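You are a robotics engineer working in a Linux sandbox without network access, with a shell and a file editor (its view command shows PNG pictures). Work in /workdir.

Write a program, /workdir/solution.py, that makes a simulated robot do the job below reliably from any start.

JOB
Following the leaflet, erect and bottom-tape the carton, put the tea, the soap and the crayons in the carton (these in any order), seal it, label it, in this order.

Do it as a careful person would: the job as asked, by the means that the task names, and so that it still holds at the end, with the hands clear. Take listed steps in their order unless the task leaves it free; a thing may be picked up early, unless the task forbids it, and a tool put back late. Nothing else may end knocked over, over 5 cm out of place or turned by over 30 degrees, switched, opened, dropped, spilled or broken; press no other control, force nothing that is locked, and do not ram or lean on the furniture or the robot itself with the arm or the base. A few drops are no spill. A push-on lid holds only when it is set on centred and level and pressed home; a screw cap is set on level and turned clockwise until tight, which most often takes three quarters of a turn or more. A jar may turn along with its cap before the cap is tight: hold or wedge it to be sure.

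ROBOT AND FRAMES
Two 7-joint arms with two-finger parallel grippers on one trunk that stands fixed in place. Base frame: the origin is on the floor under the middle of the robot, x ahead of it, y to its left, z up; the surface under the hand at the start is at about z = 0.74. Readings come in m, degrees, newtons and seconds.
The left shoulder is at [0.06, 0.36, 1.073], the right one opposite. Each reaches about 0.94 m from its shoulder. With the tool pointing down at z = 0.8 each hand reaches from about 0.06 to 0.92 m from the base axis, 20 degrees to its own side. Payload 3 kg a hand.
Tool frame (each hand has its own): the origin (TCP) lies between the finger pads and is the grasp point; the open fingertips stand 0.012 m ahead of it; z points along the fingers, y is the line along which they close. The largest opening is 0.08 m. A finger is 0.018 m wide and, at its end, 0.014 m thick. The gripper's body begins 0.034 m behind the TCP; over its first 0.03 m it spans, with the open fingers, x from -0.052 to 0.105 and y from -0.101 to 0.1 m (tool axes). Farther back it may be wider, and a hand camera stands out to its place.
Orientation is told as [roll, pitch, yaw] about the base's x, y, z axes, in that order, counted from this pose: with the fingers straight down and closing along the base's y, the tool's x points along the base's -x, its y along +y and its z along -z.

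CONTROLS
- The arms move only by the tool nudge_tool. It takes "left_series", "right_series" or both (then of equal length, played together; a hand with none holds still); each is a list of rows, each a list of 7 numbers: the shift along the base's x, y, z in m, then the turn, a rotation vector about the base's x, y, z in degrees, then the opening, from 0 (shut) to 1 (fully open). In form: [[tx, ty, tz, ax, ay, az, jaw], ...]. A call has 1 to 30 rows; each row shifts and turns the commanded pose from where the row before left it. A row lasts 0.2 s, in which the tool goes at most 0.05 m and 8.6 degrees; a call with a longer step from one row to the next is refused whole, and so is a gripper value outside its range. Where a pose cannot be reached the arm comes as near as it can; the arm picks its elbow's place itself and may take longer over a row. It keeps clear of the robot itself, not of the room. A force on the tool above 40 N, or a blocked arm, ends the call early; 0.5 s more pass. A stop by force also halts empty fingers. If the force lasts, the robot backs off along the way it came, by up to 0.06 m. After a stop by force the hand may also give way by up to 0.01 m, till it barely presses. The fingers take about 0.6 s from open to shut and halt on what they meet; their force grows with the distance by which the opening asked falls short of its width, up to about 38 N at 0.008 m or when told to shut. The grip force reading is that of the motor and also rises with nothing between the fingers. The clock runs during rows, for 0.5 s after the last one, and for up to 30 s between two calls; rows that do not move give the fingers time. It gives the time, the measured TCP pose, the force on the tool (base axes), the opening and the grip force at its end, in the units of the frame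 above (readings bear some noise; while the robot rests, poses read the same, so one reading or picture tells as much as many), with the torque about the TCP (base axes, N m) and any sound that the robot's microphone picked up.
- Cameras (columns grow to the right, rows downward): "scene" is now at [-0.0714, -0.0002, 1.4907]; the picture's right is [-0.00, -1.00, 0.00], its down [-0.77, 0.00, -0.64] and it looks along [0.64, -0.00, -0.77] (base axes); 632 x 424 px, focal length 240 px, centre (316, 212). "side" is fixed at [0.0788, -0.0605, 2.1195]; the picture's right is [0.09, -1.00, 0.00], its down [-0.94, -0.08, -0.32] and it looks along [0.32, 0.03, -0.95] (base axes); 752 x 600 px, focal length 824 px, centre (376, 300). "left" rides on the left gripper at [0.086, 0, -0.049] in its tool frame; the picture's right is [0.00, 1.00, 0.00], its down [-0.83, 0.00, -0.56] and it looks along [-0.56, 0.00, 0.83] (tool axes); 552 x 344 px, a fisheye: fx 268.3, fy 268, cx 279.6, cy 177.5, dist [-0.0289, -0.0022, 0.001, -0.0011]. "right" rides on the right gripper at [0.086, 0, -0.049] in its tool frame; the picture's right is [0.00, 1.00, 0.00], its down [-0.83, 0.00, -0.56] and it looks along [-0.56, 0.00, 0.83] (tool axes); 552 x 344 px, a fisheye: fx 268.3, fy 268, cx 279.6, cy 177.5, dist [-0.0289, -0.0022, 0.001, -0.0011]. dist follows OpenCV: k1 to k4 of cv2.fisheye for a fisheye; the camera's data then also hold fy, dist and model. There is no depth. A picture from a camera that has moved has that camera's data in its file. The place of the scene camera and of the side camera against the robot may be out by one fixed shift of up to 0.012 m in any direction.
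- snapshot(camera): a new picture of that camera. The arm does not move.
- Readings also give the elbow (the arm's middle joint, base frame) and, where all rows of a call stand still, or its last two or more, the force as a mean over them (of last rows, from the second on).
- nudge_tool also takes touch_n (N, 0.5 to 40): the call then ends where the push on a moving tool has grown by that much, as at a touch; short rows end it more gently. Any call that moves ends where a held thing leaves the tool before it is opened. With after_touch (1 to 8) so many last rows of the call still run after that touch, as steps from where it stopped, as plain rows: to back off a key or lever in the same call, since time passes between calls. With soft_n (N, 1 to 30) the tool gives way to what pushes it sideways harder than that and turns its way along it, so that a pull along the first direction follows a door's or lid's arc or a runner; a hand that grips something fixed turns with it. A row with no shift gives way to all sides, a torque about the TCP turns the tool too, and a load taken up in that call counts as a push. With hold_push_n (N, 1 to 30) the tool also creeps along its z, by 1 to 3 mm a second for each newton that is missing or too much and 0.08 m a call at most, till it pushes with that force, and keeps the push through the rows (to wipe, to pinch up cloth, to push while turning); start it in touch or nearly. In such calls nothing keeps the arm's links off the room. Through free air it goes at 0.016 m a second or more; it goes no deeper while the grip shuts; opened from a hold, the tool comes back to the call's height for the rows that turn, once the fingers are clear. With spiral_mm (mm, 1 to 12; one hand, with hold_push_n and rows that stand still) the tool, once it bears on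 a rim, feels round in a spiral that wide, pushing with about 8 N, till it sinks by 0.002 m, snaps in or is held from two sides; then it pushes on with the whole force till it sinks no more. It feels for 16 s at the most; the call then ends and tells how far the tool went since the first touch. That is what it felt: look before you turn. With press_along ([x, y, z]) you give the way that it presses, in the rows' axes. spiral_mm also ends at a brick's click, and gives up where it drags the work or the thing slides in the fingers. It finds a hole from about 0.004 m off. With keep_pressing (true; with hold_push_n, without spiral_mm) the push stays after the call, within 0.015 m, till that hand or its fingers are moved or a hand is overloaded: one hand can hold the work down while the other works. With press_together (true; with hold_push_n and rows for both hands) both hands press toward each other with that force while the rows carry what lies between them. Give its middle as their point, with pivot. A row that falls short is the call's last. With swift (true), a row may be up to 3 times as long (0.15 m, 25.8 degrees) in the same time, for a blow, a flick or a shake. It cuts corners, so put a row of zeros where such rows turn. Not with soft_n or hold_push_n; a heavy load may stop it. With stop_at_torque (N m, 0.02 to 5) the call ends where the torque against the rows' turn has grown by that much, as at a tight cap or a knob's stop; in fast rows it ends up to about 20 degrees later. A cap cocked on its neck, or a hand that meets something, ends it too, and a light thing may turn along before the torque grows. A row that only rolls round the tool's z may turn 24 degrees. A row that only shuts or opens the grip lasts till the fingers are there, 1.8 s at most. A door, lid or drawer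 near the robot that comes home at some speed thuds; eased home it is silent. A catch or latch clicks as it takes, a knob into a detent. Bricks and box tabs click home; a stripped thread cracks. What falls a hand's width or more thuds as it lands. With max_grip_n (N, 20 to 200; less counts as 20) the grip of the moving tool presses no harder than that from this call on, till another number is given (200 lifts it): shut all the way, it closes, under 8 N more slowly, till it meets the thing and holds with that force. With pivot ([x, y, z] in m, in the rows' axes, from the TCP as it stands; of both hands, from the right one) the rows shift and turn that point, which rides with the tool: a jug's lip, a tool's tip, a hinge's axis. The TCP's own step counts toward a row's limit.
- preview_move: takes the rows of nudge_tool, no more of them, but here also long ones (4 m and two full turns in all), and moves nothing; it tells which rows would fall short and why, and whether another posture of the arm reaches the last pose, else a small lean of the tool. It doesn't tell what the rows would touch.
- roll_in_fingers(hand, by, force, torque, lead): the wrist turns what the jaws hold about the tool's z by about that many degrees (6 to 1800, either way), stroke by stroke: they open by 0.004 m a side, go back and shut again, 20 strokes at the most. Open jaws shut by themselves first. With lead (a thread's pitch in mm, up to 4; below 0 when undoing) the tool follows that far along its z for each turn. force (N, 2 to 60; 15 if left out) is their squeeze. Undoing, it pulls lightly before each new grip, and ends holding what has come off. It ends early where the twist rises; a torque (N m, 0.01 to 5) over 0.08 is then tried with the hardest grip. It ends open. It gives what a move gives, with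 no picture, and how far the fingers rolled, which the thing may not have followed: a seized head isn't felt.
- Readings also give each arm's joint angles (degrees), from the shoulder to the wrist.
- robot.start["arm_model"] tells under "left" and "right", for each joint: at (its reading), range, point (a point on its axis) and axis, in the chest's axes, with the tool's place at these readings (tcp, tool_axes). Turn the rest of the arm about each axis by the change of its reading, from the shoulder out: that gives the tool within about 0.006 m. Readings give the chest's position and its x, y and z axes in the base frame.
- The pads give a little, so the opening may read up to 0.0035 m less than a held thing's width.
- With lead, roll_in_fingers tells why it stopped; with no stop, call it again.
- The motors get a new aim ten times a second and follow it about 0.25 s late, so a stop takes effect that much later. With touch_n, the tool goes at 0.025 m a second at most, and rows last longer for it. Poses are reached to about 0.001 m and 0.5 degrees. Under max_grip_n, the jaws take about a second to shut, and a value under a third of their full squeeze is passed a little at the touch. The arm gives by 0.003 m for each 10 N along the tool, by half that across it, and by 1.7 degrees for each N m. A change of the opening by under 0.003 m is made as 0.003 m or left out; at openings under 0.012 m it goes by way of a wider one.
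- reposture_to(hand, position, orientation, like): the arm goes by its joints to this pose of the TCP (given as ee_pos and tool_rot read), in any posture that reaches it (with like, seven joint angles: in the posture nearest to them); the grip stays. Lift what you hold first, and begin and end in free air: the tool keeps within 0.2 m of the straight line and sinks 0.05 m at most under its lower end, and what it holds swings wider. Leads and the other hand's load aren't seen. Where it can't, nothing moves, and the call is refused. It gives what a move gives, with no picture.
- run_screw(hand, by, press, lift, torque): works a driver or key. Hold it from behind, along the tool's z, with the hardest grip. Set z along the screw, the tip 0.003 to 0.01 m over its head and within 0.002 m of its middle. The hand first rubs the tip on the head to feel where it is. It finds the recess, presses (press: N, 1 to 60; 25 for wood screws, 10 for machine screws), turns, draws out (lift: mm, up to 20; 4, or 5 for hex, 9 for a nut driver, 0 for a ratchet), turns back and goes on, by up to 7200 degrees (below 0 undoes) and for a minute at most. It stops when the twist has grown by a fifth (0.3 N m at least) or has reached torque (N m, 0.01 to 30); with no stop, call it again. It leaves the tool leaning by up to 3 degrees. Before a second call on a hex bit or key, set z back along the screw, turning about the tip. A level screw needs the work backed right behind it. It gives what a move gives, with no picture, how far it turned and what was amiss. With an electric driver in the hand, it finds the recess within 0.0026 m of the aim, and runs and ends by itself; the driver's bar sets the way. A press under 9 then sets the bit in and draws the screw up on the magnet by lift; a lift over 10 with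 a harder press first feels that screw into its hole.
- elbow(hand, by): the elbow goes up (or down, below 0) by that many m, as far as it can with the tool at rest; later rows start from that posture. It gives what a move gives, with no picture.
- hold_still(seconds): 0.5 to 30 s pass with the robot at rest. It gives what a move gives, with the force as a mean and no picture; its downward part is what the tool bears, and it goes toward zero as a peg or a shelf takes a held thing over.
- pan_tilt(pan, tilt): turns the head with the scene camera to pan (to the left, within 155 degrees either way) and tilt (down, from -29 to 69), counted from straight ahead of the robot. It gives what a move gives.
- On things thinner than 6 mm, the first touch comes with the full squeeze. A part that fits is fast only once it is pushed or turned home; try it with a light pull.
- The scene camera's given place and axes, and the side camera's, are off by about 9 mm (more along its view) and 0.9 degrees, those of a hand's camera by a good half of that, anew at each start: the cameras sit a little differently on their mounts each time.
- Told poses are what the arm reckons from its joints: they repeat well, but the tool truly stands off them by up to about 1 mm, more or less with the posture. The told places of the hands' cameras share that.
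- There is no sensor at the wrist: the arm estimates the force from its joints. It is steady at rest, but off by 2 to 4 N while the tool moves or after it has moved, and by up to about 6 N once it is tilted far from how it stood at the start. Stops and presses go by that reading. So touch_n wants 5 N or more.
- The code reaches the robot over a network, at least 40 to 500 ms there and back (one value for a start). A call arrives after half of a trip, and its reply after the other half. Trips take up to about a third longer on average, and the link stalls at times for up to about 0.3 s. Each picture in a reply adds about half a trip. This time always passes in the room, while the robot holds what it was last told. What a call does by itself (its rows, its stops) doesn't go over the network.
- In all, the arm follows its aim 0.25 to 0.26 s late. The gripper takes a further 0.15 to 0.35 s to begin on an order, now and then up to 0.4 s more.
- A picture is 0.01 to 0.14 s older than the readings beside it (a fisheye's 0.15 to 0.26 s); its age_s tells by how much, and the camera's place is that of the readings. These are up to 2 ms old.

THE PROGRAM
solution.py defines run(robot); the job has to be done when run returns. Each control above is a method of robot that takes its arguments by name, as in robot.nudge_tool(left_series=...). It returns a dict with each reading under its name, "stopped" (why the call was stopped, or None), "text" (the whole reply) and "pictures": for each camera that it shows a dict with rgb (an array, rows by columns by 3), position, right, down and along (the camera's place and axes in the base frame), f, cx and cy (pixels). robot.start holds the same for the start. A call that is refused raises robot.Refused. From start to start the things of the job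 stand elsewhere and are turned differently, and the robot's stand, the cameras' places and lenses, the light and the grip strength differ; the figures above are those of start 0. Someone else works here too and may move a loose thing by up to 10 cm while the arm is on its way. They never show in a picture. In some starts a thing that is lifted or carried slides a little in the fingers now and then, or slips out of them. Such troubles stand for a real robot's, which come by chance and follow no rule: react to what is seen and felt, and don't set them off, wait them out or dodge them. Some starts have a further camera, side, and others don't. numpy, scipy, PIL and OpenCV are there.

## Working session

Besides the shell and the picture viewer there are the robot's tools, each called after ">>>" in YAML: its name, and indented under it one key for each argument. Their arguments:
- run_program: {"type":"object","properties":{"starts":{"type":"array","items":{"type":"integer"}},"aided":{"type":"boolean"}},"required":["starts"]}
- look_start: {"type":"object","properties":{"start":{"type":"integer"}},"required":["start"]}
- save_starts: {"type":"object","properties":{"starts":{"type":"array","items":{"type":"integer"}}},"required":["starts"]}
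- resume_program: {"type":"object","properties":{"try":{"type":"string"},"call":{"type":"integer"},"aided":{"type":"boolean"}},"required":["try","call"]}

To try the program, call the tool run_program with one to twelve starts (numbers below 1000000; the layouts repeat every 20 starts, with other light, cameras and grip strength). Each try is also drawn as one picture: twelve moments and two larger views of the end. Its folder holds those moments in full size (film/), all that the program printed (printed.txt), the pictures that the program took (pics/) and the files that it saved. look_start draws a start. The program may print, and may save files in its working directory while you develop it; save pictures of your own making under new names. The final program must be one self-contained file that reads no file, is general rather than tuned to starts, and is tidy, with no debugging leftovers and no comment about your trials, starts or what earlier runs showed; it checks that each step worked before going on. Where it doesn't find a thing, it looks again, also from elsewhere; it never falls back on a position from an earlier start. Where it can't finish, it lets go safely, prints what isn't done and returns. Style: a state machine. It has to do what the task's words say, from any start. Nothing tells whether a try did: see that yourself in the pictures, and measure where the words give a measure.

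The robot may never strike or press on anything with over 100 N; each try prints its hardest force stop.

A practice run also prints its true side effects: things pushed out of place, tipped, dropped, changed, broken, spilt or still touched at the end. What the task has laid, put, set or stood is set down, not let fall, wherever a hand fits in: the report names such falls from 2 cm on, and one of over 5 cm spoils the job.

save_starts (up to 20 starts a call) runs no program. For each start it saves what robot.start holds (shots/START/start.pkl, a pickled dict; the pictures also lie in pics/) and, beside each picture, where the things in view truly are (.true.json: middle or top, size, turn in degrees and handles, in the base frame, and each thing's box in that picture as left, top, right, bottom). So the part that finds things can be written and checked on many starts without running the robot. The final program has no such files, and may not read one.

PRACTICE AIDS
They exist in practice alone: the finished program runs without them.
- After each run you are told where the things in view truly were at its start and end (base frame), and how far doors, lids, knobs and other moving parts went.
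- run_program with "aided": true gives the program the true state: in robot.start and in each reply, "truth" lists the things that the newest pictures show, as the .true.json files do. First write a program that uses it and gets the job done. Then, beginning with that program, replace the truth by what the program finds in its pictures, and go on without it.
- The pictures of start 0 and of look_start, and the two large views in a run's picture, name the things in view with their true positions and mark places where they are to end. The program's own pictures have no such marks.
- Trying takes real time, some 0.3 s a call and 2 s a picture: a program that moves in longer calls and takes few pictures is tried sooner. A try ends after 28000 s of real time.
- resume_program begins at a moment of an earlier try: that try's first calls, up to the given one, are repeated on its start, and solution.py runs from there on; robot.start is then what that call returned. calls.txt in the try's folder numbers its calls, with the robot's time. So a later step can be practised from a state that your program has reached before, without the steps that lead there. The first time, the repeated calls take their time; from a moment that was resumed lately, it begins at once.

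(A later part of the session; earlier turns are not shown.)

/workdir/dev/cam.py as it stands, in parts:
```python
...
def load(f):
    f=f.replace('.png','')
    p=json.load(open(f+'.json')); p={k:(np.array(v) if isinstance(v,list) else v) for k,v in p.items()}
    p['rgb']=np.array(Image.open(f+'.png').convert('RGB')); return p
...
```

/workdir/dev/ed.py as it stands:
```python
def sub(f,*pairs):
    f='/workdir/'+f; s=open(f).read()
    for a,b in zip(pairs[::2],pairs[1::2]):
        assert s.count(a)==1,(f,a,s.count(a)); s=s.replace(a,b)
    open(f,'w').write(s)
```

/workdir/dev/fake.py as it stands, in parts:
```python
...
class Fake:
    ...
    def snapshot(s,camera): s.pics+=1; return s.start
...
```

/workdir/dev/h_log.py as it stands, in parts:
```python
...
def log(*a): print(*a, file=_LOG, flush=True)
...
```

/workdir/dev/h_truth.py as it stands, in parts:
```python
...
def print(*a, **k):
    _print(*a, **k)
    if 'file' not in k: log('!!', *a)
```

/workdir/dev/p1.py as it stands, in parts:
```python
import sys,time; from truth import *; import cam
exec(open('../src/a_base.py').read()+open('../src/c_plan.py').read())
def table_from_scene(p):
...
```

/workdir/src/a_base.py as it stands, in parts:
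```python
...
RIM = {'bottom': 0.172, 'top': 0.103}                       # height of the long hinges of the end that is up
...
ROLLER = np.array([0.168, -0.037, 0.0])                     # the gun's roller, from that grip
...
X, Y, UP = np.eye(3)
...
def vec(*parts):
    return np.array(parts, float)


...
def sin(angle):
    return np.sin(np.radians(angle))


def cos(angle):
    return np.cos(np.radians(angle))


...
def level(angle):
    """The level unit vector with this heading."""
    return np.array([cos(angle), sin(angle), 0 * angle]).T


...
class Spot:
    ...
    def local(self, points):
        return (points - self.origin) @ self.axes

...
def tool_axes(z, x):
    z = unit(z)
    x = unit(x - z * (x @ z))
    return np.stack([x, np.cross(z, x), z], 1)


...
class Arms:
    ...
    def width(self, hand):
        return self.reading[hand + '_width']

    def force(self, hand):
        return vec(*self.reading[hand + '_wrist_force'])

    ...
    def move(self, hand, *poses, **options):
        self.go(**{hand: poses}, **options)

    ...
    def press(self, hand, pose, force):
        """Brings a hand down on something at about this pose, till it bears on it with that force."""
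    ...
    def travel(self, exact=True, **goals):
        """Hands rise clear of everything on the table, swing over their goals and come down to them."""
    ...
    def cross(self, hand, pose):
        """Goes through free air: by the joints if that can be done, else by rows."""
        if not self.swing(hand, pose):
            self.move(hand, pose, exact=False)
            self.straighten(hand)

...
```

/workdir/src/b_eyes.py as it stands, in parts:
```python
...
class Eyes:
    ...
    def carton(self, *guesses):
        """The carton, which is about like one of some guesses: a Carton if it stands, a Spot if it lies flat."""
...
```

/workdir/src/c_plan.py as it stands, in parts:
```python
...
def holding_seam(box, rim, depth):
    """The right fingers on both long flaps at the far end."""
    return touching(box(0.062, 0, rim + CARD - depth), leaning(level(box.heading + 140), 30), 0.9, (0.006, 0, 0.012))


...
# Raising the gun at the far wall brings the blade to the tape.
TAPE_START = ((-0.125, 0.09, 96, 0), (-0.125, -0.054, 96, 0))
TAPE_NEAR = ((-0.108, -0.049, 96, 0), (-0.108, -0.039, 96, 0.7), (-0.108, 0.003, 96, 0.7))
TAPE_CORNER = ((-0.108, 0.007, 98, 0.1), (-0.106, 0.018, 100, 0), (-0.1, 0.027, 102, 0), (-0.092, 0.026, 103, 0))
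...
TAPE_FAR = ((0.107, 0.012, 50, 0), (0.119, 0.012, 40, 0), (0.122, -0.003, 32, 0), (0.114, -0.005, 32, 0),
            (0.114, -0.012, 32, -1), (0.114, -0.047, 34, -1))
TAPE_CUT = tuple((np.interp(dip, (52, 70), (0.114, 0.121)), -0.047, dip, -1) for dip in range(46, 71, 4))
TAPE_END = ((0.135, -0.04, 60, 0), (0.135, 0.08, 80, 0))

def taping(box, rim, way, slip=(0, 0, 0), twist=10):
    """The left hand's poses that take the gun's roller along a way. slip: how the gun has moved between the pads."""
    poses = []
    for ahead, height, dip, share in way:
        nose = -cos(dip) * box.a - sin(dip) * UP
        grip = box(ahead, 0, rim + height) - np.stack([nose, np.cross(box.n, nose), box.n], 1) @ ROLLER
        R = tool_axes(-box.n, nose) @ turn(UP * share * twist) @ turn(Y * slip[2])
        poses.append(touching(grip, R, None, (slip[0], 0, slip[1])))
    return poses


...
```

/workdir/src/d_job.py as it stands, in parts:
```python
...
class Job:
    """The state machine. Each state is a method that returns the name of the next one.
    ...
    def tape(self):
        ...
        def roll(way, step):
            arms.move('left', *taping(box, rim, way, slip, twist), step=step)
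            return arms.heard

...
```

```bash
cd /workdir; for d in runs/073*; do echo "$(basename $d) $(awk '/share taped/{printf "t%d ", $4*100} /share holds soap/{printf "s%d ", $4*100} /share holds (tea|cra)/&&$4>0.003{printf "%s%d ", substr($3,1,2),$4*100} /== tape/{printf "| "} /== turn_over/{printf "TO "} /share labelled/{printf "L%d ", $4*100}' $d/log.txt)"; done; grep -c ERR runs/073*/log.txt | cut -d: -f2 | paste -s; bash T 073 | sed -E 's/  (err|ERR)[^|]*//; s/ w[0-9.]+//g; s/073_start//; s/ +/ /g; s/ \| /|/g' | cut -c1-210
```

```text
073_start60 | TO s0 s0 s0 te19 s1 s20 cr28 | | L0 L100 
073_start61 | TO s1 s0 te14 s4 s22 cr28 | | L0 L0 L100 
073_start62 | TO s1 s1 te17 s3 s22 cr28 | | L0 L0 L100 
073_start63 | TO s2 s1 te18 s3 s23 cr26 | | L0 
073_start65 | TO s1 s0 te18 s3 s22 cr27 | | L0 L0 L100 
073_start66 | | TO TO TO TO TO TO TO TO 
073_start68 | TO s0 s0 te17 s2 s21 cr27 | L0 L0 L100 
073_start71 | TO s0 s0 te16 s1 s18 cr28 | | L0 L0 L100 
073_start72 | TO s0 s0 s0 te16 s2 s19 cr28 | | L0 L0 L100 
073_start75 | TO s2 s3 te19 s9 cr14 | | | L0 L0 L100 
073_start77 | TO s0 s0 te13 s4 s22 cr27 | | L0 L0 L100 
073_start79 | | | | | TO s2 s3 te14 s6 cr11 | | L0 L0 L100 
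0	0	0	0	0	4	0	1	0	0	0	5
60 @199 1.2 0.0 -0.9| -2,-1,-3|-11,1,-2 rr|-4,-1,-4|p-4,-1,-3|p-3,-1,-1|p-5,-1,5 r|-2,0,4 r|-4,-1,5 rrrrr|-4,-1,4 rr|4,-2,-2 rr|4,-1,-2 r|4,0,-6 S|-1,0,-4 
60 @450 1.1 0.1 -0.9| -2,-2,-3|-11,1,-1 rSrr|-4,-1,-4 r|p-3,0,-3|p-2,-1,-2|p-2,-1,3|p-2,-1,6|-3,0,7 r|-3,0,8 rrr|-4,-1,4 r|4,1,-4 r|3,-1,-3 r|2,-1,-5 S|-2,-1,-4 
60 @518 1.0 0.1 -0.4| -3,-3,-3|-9,-2,-1 rr|-3,-3,-3|p-4,-3,-3|p-2,-2,-3|p-2,-2,5 r|p-3,-1,8|-4,-1,6 r|-4,0,8 rrrr|-5,-2,6 r|1,1,-2 r|2,-1,-1 r|2,-2,-5 SrSrSrSr|-1,-2,-4 
61 @233 2.0 1.3 -0.1| 0,-2,-2|-8,-2,0 rr|-1,-3,-4|p-2,-2,-4|p-1,-3,-2|p-2,-2,2|p-3,-1,7|0,-2,5 r|-2,-3,6 rrrrr|-3,-3,6 rr|5,-2,-3 r|6,-3,-2 r|6,-2,-5 S|0,-3,-5 
61 @466 1.0 2.0 -0.1| 0,-3,-3|-9,-2,-3 rSrr|0,-2,-3|p0,-1,-3|p1,-1,-3|p1,-1,3 r|p1,-1,5|p0,-1,8|-2,-3,3 r|-2,-5,10 rrrr|-2,-2,8 r|7,0,-2 r|5,1,-3 r|4,-3,-4 Sr|1,-2,-5 S
61 @539 0.4 1.0 0.2| -1,-5,-3|-9,-3,-3 rSrr|-2,-1,-5|p0,-2,-4|p0,-3,-1|p-2,0,3 r|p-3,-1,7|-2,-3,5 r|-2,-4,8 rrrrr|-4,0,8 r|8,-1,-3 rr|5,-2,-3 rSr|6,-2,-4 S|1,-3,-3 
62 @233 -1.0 0.3 0.1| 0,-1,-2|-6,0,-3 rr|-1,-1,-2|p-1,-1,-2|p-2,0,7 r|0,-1,4 r|-2,-1,10 rrrr|0,0,6 r|3,-2,-2 rr|3,-2,-2 r|2,-3,-2 S|0,-1,-2 
62 @462 0.0 0.0 -0.2| 0,-1,-1|-7,1,-3 rSrr|1,-1,-2|p1,-1,-2|p-1,-2,5 r|-1,-1,6 r|-1,-1,9 rrrr|1,0,6 rr|3,-1,-1 r|3,-2,-2|4,-2,-3 S|0,-2,-3 
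62 @531 0.2 0.0 -0.2| 1,-2,-2|-6,-1,-3 rSr|0,-2,-2|p0,-2,-2|p0,-1,4 Sr|p0,-1,7|1,-1,4 r|0,-1,10 rrrr|0,-1,5 rr|4,-2,-1 r|3,-2,-2|2,-2,-3 S|1,-1,-2 
63 @220 -0.9 0.0 -0.6| 4,3,0|-4,5,0 rr|4,4,1|p5,3,2|p2,2,9 r|2,1,7 r|2,3,10 rrrrr|3,3,9 rr|10,2,-2 rr|7,2,0 r|8,4,-3 S|4,2,0 
63 @451 -1.1 -1.2 1.9| 3,2,0|-5,3,1 r|-2,3,0|p-2,2,-1|p2,2,1|p2,2,5|2,3,2 STOP
63 @525 -1.5 1.0 2.3| 4,3,-1|-6,3,2 rSrr|1,1,0|p1,1,2|p-2,2,9|4,5,7 rr|4,3,10 r|2,4,9 S|29,1,25|2,2,-2 STOP
65 @213 -0.2 1.0 0.0| 2,2,-2|-6,4,-1 rr|1,2,-1 r|p1,3,-1|p2,2,7|2,2,4 r|1,1,9 rrrrr|0,2,6 rr|6,1,1 rr|5,2,-1 r|8,-1,-1 S|3,1,-1 
65 @442 -0.2 1.5 0.0| 0,1,-1|-7,3,-1 rSrr|1,2,-2|p0,2,0|p-1,1,3 r|p0,1,6|0,3,7 r|-1,3,10 rrrr|0,3,8 r|7,2,0 rr|8,2,0 r|4,1,-2|8,1,-1 S|1,2,-3 
65 @512 -0.7 2.5 0.6| 2,3,-3|-6,3,-3 rSrr|2,2,-3|p1,2,-2|p2,2,5 r|p2,2,7|0,2,7 r|-2,2,10 rrrr|0,3,6 r|5,2,-1 rr|6,1,-2 rSr|5,1,-3 S|1,3,-2 
66 @194 -3.0 -2.5 2.5| -3,1,-3|-8,6,-5 rr|-4,2,-5|p-3,2,-5|p-4,2,5 r|p-4,1,4|p-4,2,4|p-3,2,4|p-3,2,5 r|-3,1,-1 r|-1,-1,20 rrrr|-3,3,8 r|0,-1,-3|-2,-1,-4|-2,-2,-4 S|-2,0,-4 
66 @271 -0.6 -3.2 1.0| -3,1,-4|-8,4,-6 rr|-3,0,-5|p-3,0,-5|p-4,0,5 r|p-3,1,5|-4,2,4 r|-4,1,8 rrrr|-2,1,4 rr|1,-1,-4 r|-1,-2,-3|0,-2,-4|2,-5,-3 S|-2,0,-4 
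68 @221 0.8 2.0 -0.1| 1,2,-5|-5,2,-6 rr|0,2,-6|p0,3,-6|p1,2,1 r|p1,2,4|p0,2,5|3,2,-1 r|0,1,9 rrr|1,2,3 rr|5,1,-4 r|3,1,-4|4,2,-5 S|1,1,-5 
68 @455 1.0 3.2 -0.1| 0,1,-4|-4,2,-5 rr|2,3,-4|p1,2,-4|p3,2,-1|p2,2,4 r|p1,2,4|p1,2,5|p1,1,5|1,2,1 r|0,2,6 rrrr|1,3,2 rr|4,1,-5 r|4,2,-4|4,1,-5 S|2,0,-6 
71 @257 0.2 0.2 -0.6| -1,-3,-5|-7,-2,-6 rr|-2,-4,-6|p-2,-3,-6|p-4,-3,3 r|p-2,-3,4|p-3,-4,7|-1,-3,4 r|-2,-2,9 rrrrr|-2,-2,6 rr|5,-3,-5 rr|5,-4,-4 r|4,-2,-6 S|1,-3,-6 
71 @507 0.8 0.1 -0.8| 1,-2,-4|-7,-1,-7 rSr|-1,-2,-5|p0,-2,-4|p1,-2,2 Sr|p0,-2,6|-1,-3,5 r|-3,-2,8 rrrrr|-1,-1,6 r|6,-3,-4 r|4,-3,-3 r|5,-5,-6 Sr|1,-3,-6 S
71 @576 0.2 -0.6 -0.6| 2,-3,-5|-8,-1,-7 rSr|-2,-3,-5|p-3,-3,-4|p-2,-3,3 Sr|p-3,-3,6|-1,-3,4|-1,-2,9 r|-2,-2,4 S|6,-3,-5 rrr|4,-3,-4 r|4,-4,-7 SrS|2,-3,-5 
72 @220 -0.1 1.1 -0.6| 2,0,-2|-8,0,-4 rr|2,0,-4|p2,0,-4|p1,0,1 r|p0,0,5|p1,0,5|0,0,7 r|-1,-1,10 rrrrr|0,-2,7 rr|8,0,-2 r|6,-1,-3 r|8,1,-3 S|1,1,-4 
72 @515 0.1 0.3 0.0| 2,0,-2|-8,0,-2 rSrr|2,0,-2|p2,0,-2|p1,0,0|p1,0,5 r|p0,0,6|0,0,5 r|0,0,11 rrrrr|0,-1,6 r|7,1,-2 r|7,0,-2 r|6,0,-3 SrSrSrSr|2,-1,-4 
72 @584 0.1 0.8 0.6| 2,0,-3|-8,0,-3 rSrr|0,0,-3|p0,-1,-3|p0,-1,-2|p0,0,4 r|p0,0,7|0,2,5 r|0,-1,8 rrrrr|-1,-1,6 rr|7,0,-2 r|6,0,-2 rSr|6,-1,-5 S|2,0,-5 
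75 @220 -0.5 2.0 0.1| 3,2,-8|-4,3,-10 rr|2,2,-11|p3,1,-9|p2,2,0 r|p2,2,3|p2,2,4|p2,1,6|1,3,2 r|1,2,8 rrrrr|2,3,2 rr|8,0,-8 r|9,0,-8 r|9,0,-10 S|2,1,-9 
75 @423 -0.4 -0.2 -1.0| 3,3,-8|-5,2,-7 rSr|3,2,-9|p3,2,-8|p2,2,-4|p3,2,2|p2,2,6|2,3,2|4,4,6 S|2,2,4|11,0,-9|8,1,-7|10,1,-10|12,0,-8|11,1,-8|12,0,-4|13,0,-3|14,0,-2|16,1,4|5,3,-10 
75 @497 0.2 -0.9 -1.2| 4,2,-9|-3,5,-10 rSr|3,1,-9|p3,3,-9|p2,2,-2|p3,2,3|p3,3,6|3,2,2|0,4,6 S|1,3,3|10,0,-8|8,1,-9|7,1,-12|11,2,-8|11,-1,-8|10,0,-6|12,1,-4|14,0,0|14,0,4|3,2,-10 
75 @572 -0.9 1.8 0.1| 4,3,-8|-5,4,-11 rSrr|3,4,-8|p3,3,-7|p4,3,-4 r|p3,3,2|p3,3,6|3,3,3 r|3,2,8 rrrrr|2,3,2 rr|7,1,-6 rr|8,3,-6 Sr|8,-2,-8 S|5,3,-10 
77 @220 0.5 0.0 -0.2| -9,5,-3|-16,5,-2 rr|-5,5,-4|p-6,6,-3|p-6,6,-1|p-6,5,4 r|p-8,5,6|-9,5,6 r|-9,6,10 rrrrr|-9,5,6 rr|-2,4,-1 r|-2,5,-2 r|-1,5,-3 S|-8,5,-1 
77 @473 1.2 -0.5 -1.1| -7,5,-2|-17,4,-1 rSrr|-7,6,-3|p-8,4,-3|p-9,5,-3|p-10,5,4|p-10,5,5|-7,3,6 r|-9,5,10 rrrrr|-10,4,9 r|-1,6,-2 r|0,5,-4 r|-1,4,-4 S|-7,5,-3 
77 @544 0.1 0.5 0.1| -8,5,-3|-16,4,-2 rSrr|-9,4,-4|p-8,5,-4|p-9,6,-1|p-9,6,4 r|p-9,6,7|-9,5,6 r|-10,5,10 rrrrrr|-10,4,6 r|0,4,-1 r|0,7,-2 r|-2,3,-2 SrSrS|-8,4,-4 
79 @217 -0.5 0.9 -0.2| 13,-1,0 STOP
79 @273 -1.3 13 0.4
79 @317 -0.6 1.0 0.1| 10,2,1 STOP
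79 @386 0.9 1.5 -0.6| 10,2,-1 STOP
79 @442 -2.0 2.0 1.0| 1,-3,-4|-8,-2,-6 rr|0,-3,-2|p0,-3,-3|p-1,-3,4 r|p-1,-3,6|-1,-2,4 r|-1,-2,8 rrrr|0,-1,6 rr|6,-4,-2 rr|6,-4,-2 r|5,-3,-4|7,-4,-4 S|1,-2,-4 
79 @702 0.4 1.1 -0.8| 0,-2,-4|-6,-1,-4 rSrr|0,-3,-4|p-1,-3,-4|p0,-2,0|p1,-2,5 r|p0,-2,7|0,-3,7 r|1,-2,8 rrrrr|-1,-2,6 r|8,-4,-2 rr|7,-2,-2 r|6,-2,-4|6,-4,-2 S|0,-2,-5 
79 @775 -0.3 0.3 -0.4| 0,-2,-3|-6,-2,-3 rSrr|-1,-3,-4|p-1,-4,-3|p1,-2,0|p1,-2,5 r|-1,-3,5 r|0,-3,7 rrr|-2,-3,4 r|5,-3,-2 rr|7,-2,-2 r|6,-4,-5 S|1,-3,-6 
```

```bash
cd /workdir && bash L 073_start75 423 440 | cut -c1-120; cat > dev/x21.py <<'E'

def _x(self):
    arms, box, rim = self.arms, self.carton.box, RIM[self.carton.end]
    slip=vec(-0.0004,-0.0002,-1.0); twist = np.interp(arms.reading['left_grasp_force'], (20, 38), (22, 15)); log('twist',twist)
    arms.travel(right=holding_seam(box, rim, -0.06)); arms.press('right', holding_seam(box, rim, 0.004), 25)
    arms.move('left', *taping(box, rim, TAPE_START, slip, twist), step=0.025)
    W=np.array(TAPE_START[-1:]+TAPE_NEAR+TAPE_CORNER[:1])
    for a,b,n in zip(W,W[1:],(4,3,8,2)):
        for s in np.linspace(a,b,n+1)[1:]:
            arms.heard=''; arms.move('left', *taping(box, rim, [s], slip, twist), step=0.006); arms.robot.snapshot(camera='left')
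            g=_T['red tape gun']; c,h=box.local(np.array(g['centre'])),box.local(np.array(g['handles'][0])); w=_T.get('carton left wall',{})
            log('ROW',np.round(s,3),g['call'],(c*1000).round(1),(h*1000).round(1),w.get('call'),w.get('centre'),arms.force('left').round(),arms.width('left'),arms.heard)
    raise SystemExit
Job.tape=_x
E
./B resume=73_75@423 extra=dev/x21.py
```

```text
/workdir/runs/073_start75
423 take_gun+6 repos t840 L F5,2,-9 w21.8 R F0,0,0 w79.7 
== tape @423
424 snapshots+4 hold_ t842 L F5,3,-9 w21.8 R F0,-1,0 w79.7 
   see carton  454 -21 -14 94 88 88 44 48  err 0.4 1.0 -0.6 0.8 -0.4 -0.4 1.1 5.8 (0.93, 0.61, 25886, True)
426 snapshots+3 repos t844 L F4,2,-9 w21.8 R F1,1,-2 w79.7 
427 snapshots+3 t845 R F1,1,-2 w79.7 
428 snapshots+4 hold_ t846 L F4,2,-9 w21.8 R F1,1,-2 w79.7 
   see slip  -0.4 -0.2 -1.0  err -2.7 -0.3 -1.0 (0.67, 0.66, 5443, True)
430 tape+15 repos t850 L F3,0,-8 w21.8 R F0,0,-2 w79.7 
431 tape+15 t852 R F-1,-1,-1 w71.7 
432 tape+16 t853 R F0,0,6 w71.4 
433 tape+16 t854 R F-2,-1,11 w71.0 
434 tape+16 t855 R F-4,-2,19 w71.0 
435 tape+16 t856 R F-6,-2,24 w71.0 
436 roll+1 t859 L F3,3,-8 w21.8 
437 roll+1 t863 L F-5,2,-7 w24.0 heard: rip, snap, rip 
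438 roll+1 t865 L F3,2,-9 w21.8 
439 tape+23 t866 L F3,2,-8 w21.8 
440 tape+23 t868 L F2,2,-4 w21.8 
```

>>> resume_program:
  try: "073_start75"
  call: 423
  aided: true

```text
start 75: the program ran to its end; ended at 873 s after 41 calls; force stops 0; side effects: return box back top is still touched; return box front top is still touched; return gun is still touched; crayons was let fall 4 cm into its place; picture: runs/074_start75/film.png
truly, at the start (base frame, m): tea middle [0.499, -0.058, 0.77], turned 86.0 degrees; carton inside top [0.496, 0.282, 0.813], turned -141.0 degrees; soap middle [0.364, -0.069, 0.757], turned -91.0 degrees; crayons middle [0.354, -0.272, 0.754], turned -43.0 degrees; return waybill middle [0.583, -0.201, 0.815], turned -72.0 degrees; label feeder middle [0.608, -0.193, 0.777], turned -72.0 degrees; red tape gun middle [0.497, 0.483, 0.769], turned 12.0 degrees; carton left bottom flap middle [0.496, 0.33, 0.748], turned to 0.0 degrees (shut 90.0, open 0.0); carton front bottom flap middle [0.47, 0.314, 0.742], turned to 0.0 degrees (shut 90.0, open 0.0); carton left wall middle [0.548, 0.266, 0.748], turned to 2.0 degrees (shut 90.0, open 0.0); carton left top flap middle [0.6, 0.202, 0.748], turned to 0.0 degrees (shut 90.0, open 0.0); carton back top flap middle [0.47, 0.092, 0.751], turned to 0.0 degrees (shut 90.0, open 0.0); carton right top flap middle [0.444, 0.076, 0.744], turned to -0.0 degrees (shut 90.0, open 0.0); carton front top flap middle [0.579, 0.18, 0.742], turned to 0.0 degrees (shut 90.0, open 0.0); carton back bottom flap middle [0.361, 0.226, 0.751], turned to 0.0 degrees (shut 90.0, open 0.0); leaflet middle [0.808, 0.236, 0.873], turned -83.0 degrees
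truly, at the end (base frame, m): carton middle [0.469, 0.049, 0.792], turned -15.0 degrees; tea middle [0.403, -0.006, 0.777], turned -105.0 degrees; carton inside top [0.451, -0.02, 0.748], turned -15.0 degrees; soap middle [0.73, -0.3, 0.757], turned 0.0 degrees; crayons middle [0.494, -0.03, 0.761], turned -105.0 degrees; return waybill middle [0.583, -0.201, 0.815], turned -72.0 degrees; carton right top flap middle [0.518, -0.04, 0.839], turned to 90.0 degrees (shut 90.0, open 0.0); red tape gun middle [0.278, 0.021, 0.979], turned -52.0 degrees; carton back top flap middle [0.448, -0.057, 0.843], turned to 90.3 degrees (shut 90.0, open 0.0); carton right wall middle [0.553, -0.047, 0.792], turned to 87.3 degrees (shut 90.0, open 0.0); carton front top flap middle [0.46, 0.014, 0.843], turned to 90.3 degrees (shut 90.0, open 0.0); carton back wall middle [0.439, -0.091, 0.792], turned to 92.7 degrees (shut 90.0, open 0.0); carton left top flap middle [0.391, -0.003, 0.839], turned to 90.0 degrees (shut 90.0, open 0.0); carton back bottom flap middle [0.448, -0.057, 0.742], turned to 90.0 degrees (shut 90.0, open 0.0); carton front bottom flap middle [0.46, 0.014, 0.742], turned to 90.0 degrees (shut 90.0, open 0.0); carton left bottom flap middle [0.391, -0.003, 0.745], turned to 89.7 degrees (shut 90.0, open 0.0)
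truly, parts that move: carton left bottom flap turns from 90 (shut) to 0 (open) degrees: 0 at the start, 0 to 109.4 on the way, 89.7 at the end; carton front bottom flap turns from 90 (shut) to 0 (open) degrees: 0 at the start, -79 to 90.9 on the way, 90 at the end; carton left wall turns from 90 (shut) to 0 (open) degrees: 2 at the start, 2 to 135 on the way, 87.3 at the end; carton left top flap turns from 90 (shut) to 0 (open) degrees: 0 at the start, -1.3 to 108.9 on the way, 90 at the end; carton back top flap turns from 90 (shut) to 0 (open) degrees: 0 at the start, -116.8 to 90.3 on the way, 90.3 at the end; carton right top flap turns from 90 (shut) to 0 (open) degrees: -0 at the start, -0 to 107.4 on the way, 90 at the end; carton front top flap turns from 90 (shut) to 0 (open) degrees: 0 at the start, -116.8 to 90.9 on the way, 90.3 at the end; carton back bottom flap turns from 90 (shut) to 0 (open) degrees: 0 at the start, -80.2 to 90.5 on the way, 90 at the end
stopped at tape
```

```bash
cd /workdir && grep 'ROW\|twist' runs/074*/log.txt | sed -E 's/ +/ /g'; python -c "
from PIL import Image; import numpy as np, glob
fs=sorted(glob.glob('runs/074*/pics/*_left.png'),key=lambda f:int(f.split('/')[-1].split('_')[0]))[-17:]
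A=[(255*(np.array(Image.open(fs[i]).convert('RGB'))/255.)**0.7).astype('uint8') for i in (1,3,6,9,12,16)]
Image.fromarray(np.vstack([np.hstack(A[:3]),np.hstack(A[3:])])).save('/tmp/a.png')"
```

```text
twist 15.972222222222221
ROW [-1.21e-01 -5.30e-02 9.60e+01 0.00e+00] 432 [-190.5 -1.4 184. ] [-183. 1.5 279. ] 432 [0.353, 0.005, 0.792] [ 4. 1. -8.] 0.0218 
ROW [-1.16e-01 -5.20e-02 9.60e+01 0.00e+00] 434 [-186.4 -1.4 185. ] [-178.9 1.5 280. ] 434 [0.353, 0.005, 0.792] [ 3. 2. -8.] 0.0218 
ROW [-1.12e-01 -5.00e-02 9.60e+01 0.00e+00] 436 [-182.3 -1.4 186. ] [-173.5 0.8 281. ] 436 [0.353, 0.005, 0.792] [ 2. 4. -9.] 0.0218 
ROW [-1.08e-01 -4.90e-02 9.60e+01 0.00e+00] 438 [-179.4 -0.7 188. ] [-169.4 0.8 282. ] 438 [0.353, 0.005, 0.792] [-3. 5. -9.] 0.0218 heard: rip
ROW [-1.08e-01 -4.60e-02 9.60e+01 2.33e-01] 440 [-180.3 -0.9 190. ] [-170.9 2.5 284. ] 440 [0.354, 0.005, 0.792] [ -3. 5. -10.] 0.0227 heard: snap, rip
ROW [-1.08e-01 -4.20e-02 9.60e+01 4.67e-01] 442 [-180.1 -1.9 192. ] [-170.4 4.7 286. ] 442 [0.354, 0.005, 0.792] [ -4. 5. -10.] 0.0237 
ROW [-1.08e-01 -3.90e-02 9.60e+01 7.00e-01] 444 [-180.8 -3.1 194. ] [-172.6 5.2 289. ] 444 [0.355, 0.005, 0.792] [ -3. 4. -10.] 0.0243 
ROW [-1.08e-01 -3.40e-02 9.60e+01 7.00e-01] 446 [-180.8 -3.1 199. ] [-172.6 5.2 294. ] 446 [0.356, 0.005, 0.792] [ -6. 5. -10.] 0.0243 
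ROW [-1.08e-01 -2.80e-02 9.60e+01 7.00e-01] 448 [-180.8 -3.1 204. ] [-172.6 5.2 299. ] 448 [0.356, 0.005, 0.792] [ -5. 6. -12.] 0.0243 
ROW [-1.08e-01 -2.30e-02 9.60e+01 7.00e-01] 450 [-180.8 -3.1 210. ] [-172.6 5.2 304. ] 450 [0.356, 0.005, 0.792] [ -5. 6. -12.] 0.0243 
ROW [-1.08e-01 -1.80e-02 9.60e+01 7.00e-01] 452 [-180.8 -3.1 215. ] [-172.8 6.1 309. ] 452 [0.356, 0.005, 0.792] [ -4. 4. -10.] 0.0243 
ROW [-1.08e-01 -1.30e-02 9.60e+01 7.00e-01] 454 [-180.8 -3.1 220. ] [-172.6 5.2 314. ] 454 [0.356, 0.005, 0.792] [-6. 4. -8.] 0.0243 
ROW [-1.08e-01 -8.00e-03 9.60e+01 7.00e-01] 456 [-180.8 -3.1 225. ] [-172.8 6.1 319. ] 456 [0.356, 0.005, 0.792] [ -6. 4. -10.] 0.0243 
ROW [-1.08e-01 -2.00e-03 9.60e+01 7.00e-01] 458 [-180.8 -3.1 230. ] [-173.8 5.9 325. ] 458 [0.356, 0.005, 0.792] [ -5. 3. -11.] 0.0243 
ROW [-1.08e-01 3.00e-03 9.60e+01 7.00e-01] 460 [-180.8 -3.1 235. ] [-172.6 5.2 330. ] 460 [0.356, 0.005, 0.792] [ -5. 4. -12.] 0.0243 
ROW [-1.08e-01 5.00e-03 9.70e+01 4.00e-01] 462 [-180.8 -3.1 238. ] [-172.8 6.1 332. ] 462 [0.356, 0.005, 0.792] [ 3. 2. -10.] 0.024 
ROW [-1.08e-01 7.00e-03 9.80e+01 1.00e-01] 464 [-182. -2.4 239. ] [-176. 6.4 334. ] 464 [0.356, 0.005, 0.792] [ 2. 2. -9.] 0.0224 
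```

View /tmp/a.png

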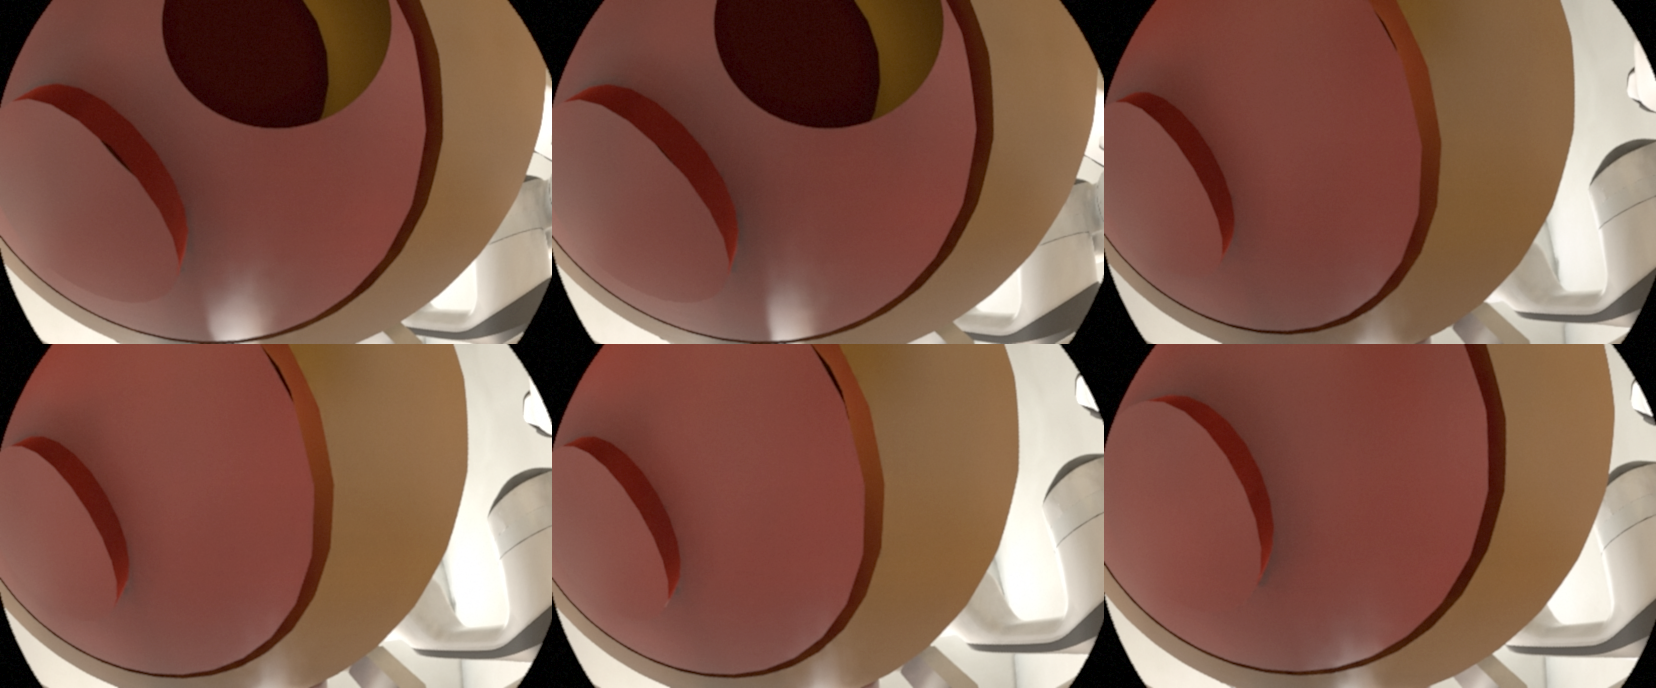

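```bash
cd /workdir/dev && python - <<'E'
from ed import sub
sub('src/c_plan.py','''def taping(box, rim, way, slip=(0, 0, 0), twist=10):''','''def taping(box, rim, way, slip=(0, 0, 0), twist=10, skew=90):''',
'''        nose = -cos(dip) * box.a - sin(dip) * UP
        grip = box(ahead, 0, rim + height) - np.stack([nose, np.cross(box.n, nose), box.n], 1) @ ROLLER
        R = tool_axes(-box.n, nose)''','''        axle = level(box.heading + np.interp(abs(ahead), (0.09, 0.105), (90, skew)))     # parallel to the wall, or the roller would skid
        nose = -cos(dip) * np.cross(axle, UP) - sin(dip) * UP
        grip = box(ahead, 0, rim + height) - np.stack([nose, np.cross(axle, nose), axle], 1) @ ROLLER
        R = tool_axes(-axle, nose)''')
sub('src/d_job.py',"taping(box, rim, way, slip, twist)","taping(box, rim, way, slip, twist, self.carton.skew)")
E
cat > x21.py <<'E'

def _x(self):
    arms, box, rim = self.arms, self.carton.box, RIM[self.carton.end]
    slip=vec(-0.0004,-0.0002,-1.0); twist = np.interp(arms.reading['left_grasp_force'], (20, 38), (22, 15)); sk=self.carton.skew; log('twist',twist,box,sk)
    arms.travel(right=holding_seam(box, rim, -0.06)); arms.press('right', holding_seam(box, rim, 0.004), 25)
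    arms.move('left', *taping(box, rim, TAPE_START, slip, twist,sk), step=0.025)
    W=np.array(TAPE_START[-1:]+TAPE_NEAR+TAPE_CORNER[:1])
    for a,b,n in zip(W,W[1:],(1,3,4,1,1)):
        for s in np.linspace(a,b,n+1)[1:]:
            arms.heard=''; arms.move('left', *taping(box, rim, [s], slip, twist,sk), step=0.005); arms.robot.snapshot(camera='left')
            g=_T['red tape gun']; c,h=box.local(np.array(g['centre'])),box.local(np.array(g['handles'][0])); w=_T.get('carton left wall',{})
            log('ROW',np.round(s*(1000,1000,1,100)),(c*1000).round(),(h*1000).round(),'roller n',round((c+(c-h)*1.5)[1]*1000),w.get('centre'),arms.force('left').round(),arms.width('left'),arms.heard)
    raise SystemExit
Job.tape=_x
E
cd ..; ./B resume=73_75@423 extra=dev/x21.py
```

```text
(no output)
```

>>> resume_program:
  try: "073_start75"
  call: 423
  aided: true

```text
start 75: the program ran to its end; ended at 868 s after 26 calls; force stops 0; side effects: return box back top is still touched; return box front top is still touched; return gun is still touched; crayons was let fall 4 cm into its place; picture: runs/075_start75/film.png
truly, at the start (base frame, m): tea middle [0.499, -0.058, 0.77], turned 86.0 degrees; carton inside top [0.496, 0.282, 0.813], turned -141.0 degrees; soap middle [0.364, -0.069, 0.757], turned -91.0 degrees; crayons middle [0.354, -0.272, 0.754], turned -43.0 degrees; return waybill middle [0.583, -0.201, 0.815], turned -72.0 degrees; label feeder middle [0.608, -0.193, 0.777], turned -72.0 degrees; red tape gun middle [0.497, 0.483, 0.769], turned 12.0 degrees; carton left bottom flap middle [0.496, 0.33, 0.748], turned to 0.0 degrees (shut 90.0, open 0.0); carton front bottom flap middle [0.47, 0.314, 0.742], turned to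 0.0 degrees (shut 90.0, open 0.0); carton left wall middle [0.548, 0.266, 0.748], turned to 2.0 degrees (shut 90.0, open 0.0); carton left top flap middle [0.6, 0.202, 0.748], turned to 0.0 degrees (shut 90.0, open 0.0); carton back top flap middle [0.47, 0.092, 0.751], turned to 0.0 degrees (shut 90.0, open 0.0); carton right top flap middle [0.444, 0.076, 0.744], turned to -0.0 degrees (shut 90.0, open 0.0); carton front top flap middle [0.579, 0.18, 0.742], turned to 0.0 degrees (shut 90.0, open 0.0); carton back bottom flap middle [0.361, 0.226, 0.751], turned to 0.0 degrees (shut 90.0, open 0.0); leaflet middle [0.808, 0.236, 0.873], turned -83.0 degrees
truly, at the end (base frame, m): carton middle [0.469, 0.049, 0.792], turned -15.0 degrees; tea middle [0.402, -0.006, 0.777], turned -105.0 degrees; soap middle [0.73, -0.3, 0.757], turned 0.0 degrees; crayons middle [0.493, -0.03, 0.761], turned -105.0 degrees; return waybill middle [0.583, -0.201, 0.815], turned -72.0 degrees; carton right top flap middle [0.517, -0.04, 0.839], turned to 90.0 degrees (shut 90.0, open 0.0); red tape gun middle [0.277, 0.018, 0.979], turned -49.0 degrees; carton back top flap middle [0.447, -0.057, 0.843], turned to 90.3 degrees (shut 90.0, open 0.0); carton right wall middle [0.552, -0.047, 0.792], turned to 87.3 degrees (shut 90.0, open 0.0); carton front top flap middle [0.46, 0.014, 0.843], turned to 90.3 degrees (shut 90.0, open 0.0); carton right bottom flap middle [0.517, -0.04, 0.745], turned to 89.7 degrees (shut 90.0, open 0.0); carton back wall middle [0.438, -0.091, 0.792], turned to 92.7 degrees (shut 90.0, open 0.0); carton left top flap middle [0.39, -0.003, 0.839], turned to 90.0 degrees (shut 90.0, open 0.0); carton back bottom flap middle [0.447, -0.057, 0.742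], turned to 90.1 degrees (shut 90.0, open 0.0); carton left wall middle [0.355, 0.005, 0.792], turned to 87.3 degrees (shut 90.0, open 0.0); label feeder middle [0.608, -0.193, 0.777], turned -72.0 degrees
truly, parts that move: carton left bottom flap turns from 90 (shut) to 0 (open) degrees: 0 at the start, 0 to 0 on the way, 0 at the end; carton front bottom flap turns from 90 (shut) to 0 (open) degrees: 0 at the start, 0 to 0 on the way, 0 at the end; carton left wall turns from 90 (shut) to 0 (open) degrees: 2 at the start, 2 to 87.3 on the way, 87.3 at the end; carton left top flap turns from 90 (shut) to 0 (open) degrees: 0 at the start, 0 to 90 on the way, 90 at the end; carton back top flap turns from 90 (shut) to 0 (open) degrees: 0 at the start, 0 to 90.3 on the way, 90.3 at the end; carton right top flap turns from 90 (shut) to 0 (open) degrees: -0 at the start, -0 to 90 on the way, 90 at the end; carton front top flap turns from 90 (shut) to 0 (open) degrees: 0 at the start, 0 to 90.3 on the way, 90.3 at the end; carton back bottom flap turns from 90 (shut) to 0 (open) degrees: 0 at the start, 0 to 90.1 on the way, 90.1 at the end
stopped at tape
```

```bash
cd /workdir && grep 'ROW\|twist' runs/075*/log.txt | sed -E 's/ +/ /g'
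```

```text
twist 15.972222222222221 (0.455, -0.021) heading -14.2 92.75
ROW [-108. -49. 96. 0.] [-180. -4. 187.] [-169. -1. 282.] roller n -8 [0.353, 0.005, 0.792] [-1. 4. -8.] 0.0218 heard: rip
ROW [-108. -46. 96. 23.] [-180. -4. 190.] [-170. 1. 285.] roller n -10 [0.353, 0.005, 0.792] [-3. 4. -9.] 0.0227 heard: snap, rip
ROW [-108. -42. 96. 47.] [-180. -5. 192.] [-171. 2. 287.] roller n -15 [0.354, 0.005, 0.792] [ -3. 3. -10.] 0.0237 
ROW [-108. -39. 96. 70.] [-180. -5. 194.] [-172. 3. 288.] roller n -17 [0.355, 0.005, 0.792] [-6. 3. -8.] 0.0246 
ROW [-108. -28. 96. 70.] [-180. -5. 204.] [-172. 3. 298.] roller n -17 [0.355, 0.005, 0.792] [ -5. 5. -11.] 0.0246 
ROW [-108. -18. 96. 70.] [-180. -6. 214.] [-172. 3. 309.] roller n -20 [0.355, 0.005, 0.792] [ -5. 4. -12.] 0.0246 
ROW [-108. -8. 96. 70.] [-180. -5. 225.] [-171. 3. 320.] roller n -18 [0.355, 0.005, 0.792] [ -6. 4. -11.] 0.0246 
ROW [-108. 3. 96. 70.] [-180. -5. 236.] [-172. 3. 330.] roller n -17 [0.355, 0.005, 0.792] [ -4. 4. -10.] 0.0246 
ROW [-108. 7. 98. 10.] [-182. -6. 239.] [-176. 2. 333.] roller n -17 [0.355, 0.005, 0.792] [ 1. 4. -7.] 0.0224 
```

```bash
cd /workdir/dev && python - <<'E'
import pickle,glob
R=pickle.load(open('../runs/073_start75/rec.pkl','rb'))
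r=[r for r in R if r['kind']=='slip'][0]; print(r['T']['red tape gun'])
r=[r for r in R if r['kind']=='gun'][0]; print(r['T']['red tape gun'])
E
cd ..; grep -h 'see slip' runs/073*/log.txt | awk '{printf "%s/%s/%s:%s/%s/%s  ", $3,$4,$5,$7,$8,$9}'
```

```text
{'name': 'red tape gun', 'centre': [0.389, 0.098, 1.14], 'size': [0.307, 0.125, 0.058], 'yaw': -15.0, 'tilt': 90, 'foot_top_z': [0.978, 1.303], 'handles': [[0.39, 0.098, 1.236]], 'call': 226}
{'name': 'red tape gun', 'centre': [0.497, 0.483, 0.769], 'size': [0.307, 0.125, 0.058], 'yaw': 12.0, 'tilt': 0, 'foot_top_z': [0.74, 0.798], 'handles': [[0.409, 0.448, 0.769]], 'call': 207}
1.2/0.0/-0.9:-1.0/-0.6/-1.4  1.1/0.1/-0.9:-1.5/-0.2/-0.8  1.0/0.1/-0.4:-1.1/-0.3/-1.2  2.0/1.3/-0.1:-0.9/1.6/-0.2  1.0/2.0/-0.1:-1.2/1.8/0.5  0.4/1.0/0.2:-2.1/0.8/0.2  -1.0/0.3/0.1:-3.3/-0.4/-0.4  0.0/0.0/-0.2:-2.1/-0.9/-0.4  0.2/0.0/-0.2:-1.2/-0.5/-0.4  -0.9/0.0/-0.6:-2.3/0.7/-1.0  -1.1/-1.2/1.9:-1.9/-1.3/0.3  -1.5/1.0/2.3:-3.4/0.9/1.1  -0.2/1.0/0.0:-2.5/0.8/-0.3  -0.2/1.5/0.0:-2.9/0.7/-0.5  -0.7/2.5/0.6:-2.2/2.0/0.3  -3.0/-2.5/2.5:-4.1/-2.7/1.6  -0.6/-3.2/1.0:-2.8/-3.4/0.4  0.8/2.0/-0.1:-1.5/1.5/-0.2  1.0/3.2/-0.1:-1.4/2.7/0.0  0.2/0.2/-0.6:-2.3/-0.5/-0.6  0.8/0.1/-0.8:-2.0/0.8/-0.2  0.2/-0.6/-0.6:-2.3/-0.9/-0.6  -0.1/1.1/-0.6:-1.6/1.0/-1.2  0.1/0.3/0.0:-1.1/1.0/-0.5  0.1/0.8/0.6:-1.3/0.5/-0.5  -0.5/2.0/0.1:-2.8/2.3/-0.1  -0.4/-0.2/-1.0:-2.7/-0.3/-1.0  0.2/-0.9/-1.2:-2.2/-1.0/-1.2  -0.9/1.8/0.1:-2.7/1.5/-0.6  0.5/0.0/-0.2:-0.9/-0.5/-0.8  1.2/-0.5/-1.1:-1.1/-0.7/-1.6  0.1/0.5/0.1:-1.3/-0.3/-0.0  -0.5/0.9/-0.2:-1.2/-0.2/0.1  -1.3/13/0.4:-1.2/1.1/0.3  -0.6/1.0/0.1:-2.1/-0.9/0.1  0.9/1.5/-0.6:-1.5/0.5/-0.6  -2.0/2.0/1.0:-2.5/0.2/0.4  0.4/1.1/-0.8:-1.0/-0.3/-0.4  -0.3/0.3/-0.4:-2.1/-0.9/-0.6  
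```

```bash
cd /workdir/dev && cat >> h_truth.py <<'E'
_tape = Job.tape
def _tape2(self):
    inner = self.arms.move; out = []
    def move(hand, *p, **k):
        h0 = len(self.arms.heard); inner(hand, *p, **k)
        if hand == 'left' and _T and _sys._getframe(1).f_code.co_name == 'roll':
            self.arms.robot.snapshot(camera='left'); g = _T['red tape gun']; c, h = (self.carton.box.local(np.array(v)) for v in (g['centre'], g['handles'][0]))
            log('   roller', round(1000 * (c[1] - 1.52 * (h - c)[1] + 0.077 * self.arms.aim['left'].R[:, 1] @ self.carton.box.n)))
    self.arms.move = move
    try: return _tape(self)
    finally: del self.arms.move
Job.tape = _tape2
E
cat > ../T <<'E'
#!/bin/bash
# T run : tape logs, one line per taping: force x,z, sounds, [roller's lateral offset]
for d in /workdir/runs/$1*; do awk -v d=${d##*start} '/^== /{if(on)print s; on=($2=="tape"); s=d $3} on&&/see slip/{s=s" "$3","$4","$5} on&&/roller/{s=s"["$2"]"} on&&/ L F/&&!/ R F/{match($0,/F[-0-9,]+/); split(substr($0,RSTART+1,RLENGTH-1),F,","); f=F[1]","F[3]; h=""; if(match($0,/heard: [a-z, ]+/)){h=substr($0,RSTART+7,RLENGTH-7); gsub(/rip,? ?/,"r",h); gsub(/snap,? ?/,"S",h)}; if($2!~/roll/)s=s" p"F[3] h; else s=s " " f h; if($0~/stopped/)s=s" STOP"} END{if(on)print s}' $d/log.txt; done
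E
python - <<'E'
from ed import sub
sub('src/c_plan.py',"(-0.125, -0.054, 96, 0))","(-0.125, -0.049, 96, 0))","((-0.108, -0.049, 96, 0), (-0.108, -0.039, 96, 0.7)","((-0.108, -0.044, 96, 0), (-0.108, -0.036, 96, 0.7)",
"(0.114, -0.047, 34, -1))","(0.114, -0.044, 34, -1))","(0.114, 0.121)), -0.047, dip","(0.114, 0.121)), -0.044, dip")
E
cd ..; ./B resume=73_75@423 stop=return_gun
```

```text
(no output)
```

>>> resume_program:
  try: "073_start75"
  call: 423
  aided: true

```text
start 75: the program ran to its end; ended at 922 s after 55 calls; force stops 0; side effects: return gun is still touched; crayons was let fall 4 cm into its place; picture: runs/076_start75/film.png
truly, at the start (base frame, m): tea middle [0.499, -0.058, 0.77], turned 86.0 degrees; carton inside top [0.496, 0.282, 0.813], turned -141.0 degrees; soap middle [0.364, -0.069, 0.757], turned -91.0 degrees; crayons middle [0.354, -0.272, 0.754], turned -43.0 degrees; return waybill middle [0.583, -0.201, 0.815], turned -72.0 degrees; label feeder middle [0.608, -0.193, 0.777], turned -72.0 degrees; red tape gun middle [0.497, 0.483, 0.769], turned 12.0 degrees; carton left bottom flap middle [0.496, 0.33, 0.748], turned to 0.0 degrees (shut 90.0, open 0.0); carton front bottom flap middle [0.47, 0.314, 0.742], turned to 0.0 degrees (shut 90.0, open 0.0); carton left wall middle [0.548, 0.266, 0.748], turned to 2.0 degrees (shut 90.0, open 0.0); carton left top flap middle [0.6, 0.202, 0.748], turned to 0.0 degrees (shut 90.0, open 0.0); carton back top flap middle [0.47, 0.092, 0.751], turned to 0.0 degrees (shut 90.0, open 0.0); carton right top flap middle [0.444, 0.076, 0.744], turned to -0.0 degrees (shut 90.0, open 0.0); carton front top flap middle [0.579, 0.18, 0.742], turned to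 0.0 degrees (shut 90.0, open 0.0); carton back bottom flap middle [0.361, 0.226, 0.751], turned to 0.0 degrees (shut 90.0, open 0.0); leaflet middle [0.808, 0.236, 0.873], turned -83.0 degrees
truly, at the end (base frame, m): carton middle [0.47, 0.051, 0.792], turned -15.0 degrees; tea middle [0.403, -0.004, 0.777], turned -105.0 degrees; soap middle [0.73, -0.3, 0.757], turned 0.0 degrees; crayons middle [0.494, -0.028, 0.761], turned -105.0 degrees; return waybill middle [0.583, -0.201, 0.815], turned -72.0 degrees; red tape gun middle [0.557, -0.054, 1.069], turned -128.0 degrees; carton back top flap middle [0.445, -0.066, 0.869], turned to 42.9 degrees (shut 90.0, open 0.0); carton left top flap middle [0.391, -0.001, 0.84], turned to 88.4 degrees (shut 90.0, open 0.0); carton front top flap middle [0.463, 0.028, 0.869], turned to 42.8 degrees (shut 90.0, open 0.0); carton left wall middle [0.356, 0.007, 0.792], turned to 87.2 degrees (shut 90.0, open 0.0); carton back wall middle [0.439, -0.089, 0.792], turned to 92.8 degrees (shut 90.0, open 0.0); carton right top flap middle [0.518, -0.038, 0.84], turned to 88.4 degrees (shut 90.0, open 0.0); carton back bottom flap middle [0.448, -0.055, 0.742], turned to 90.0 degrees (shut 90.0, open 0.0); carton right bottom flap middle [0.518, -0.038, 0.745], turned to 89.7 degrees (shut 90.0, open 0.0); label feeder middle [0.608, -0.193, 0.777], turned -72.0 degrees
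truly, parts that move: carton left bottom flap turns from 90 (shut) to 0 (open) degrees: 0 at the start, 0 to 0 on the way, 0 at the end; carton front bottom flap turns from 90 (shut) to 0 (open) degrees: 0 at the start, 0 to 90 on the way, 90 at the end; carton left wall turns from 90 (shut) to 0 (open) degrees: 2 at the start, 2 to 87.3 on the way, 87.2 at the end; carton left top flap turns from 90 (shut) to 0 (open) degrees: 0 at the start, 0 to 90.1 on the way, 88.4 at the end; carton back top flap turns from 90 (shut) to 0 (open) degrees: 0 at the start, 0 to 90.4 on the way, 42.9 at the end; carton right top flap turns from 90 (shut) to 0 (open) degrees: -0 at the start, -0 to 90 on the way, 88.4 at the end; carton front top flap turns from 90 (shut) to 0 (open) degrees: 0 at the start, 0 to 90.3 on the way, 42.8 at the end; carton back bottom flap turns from 90 (shut) to 0 (open) degrees: 0 at the start, 0 to 90.1 on the way, 90 at the end
stopped at return_gun
```

```bash
cd /workdir && bash T 076
```

```text
75@423 0.3,-2.2,-2.1 4,-10[-9] -5,-10r[-20] 4,-9[-20] p-10 p-6 p3 p5 p6 2,4[-22] 2,6S 3,2[-23] 9,-8 8,-8[-27] 10,-10[-30] 11,-10[-29] 12,-8[-29] 10,-9[-29] 11,-4[-26] 13,-1[-26] 13,0[-27] 4,-9[-26]
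```

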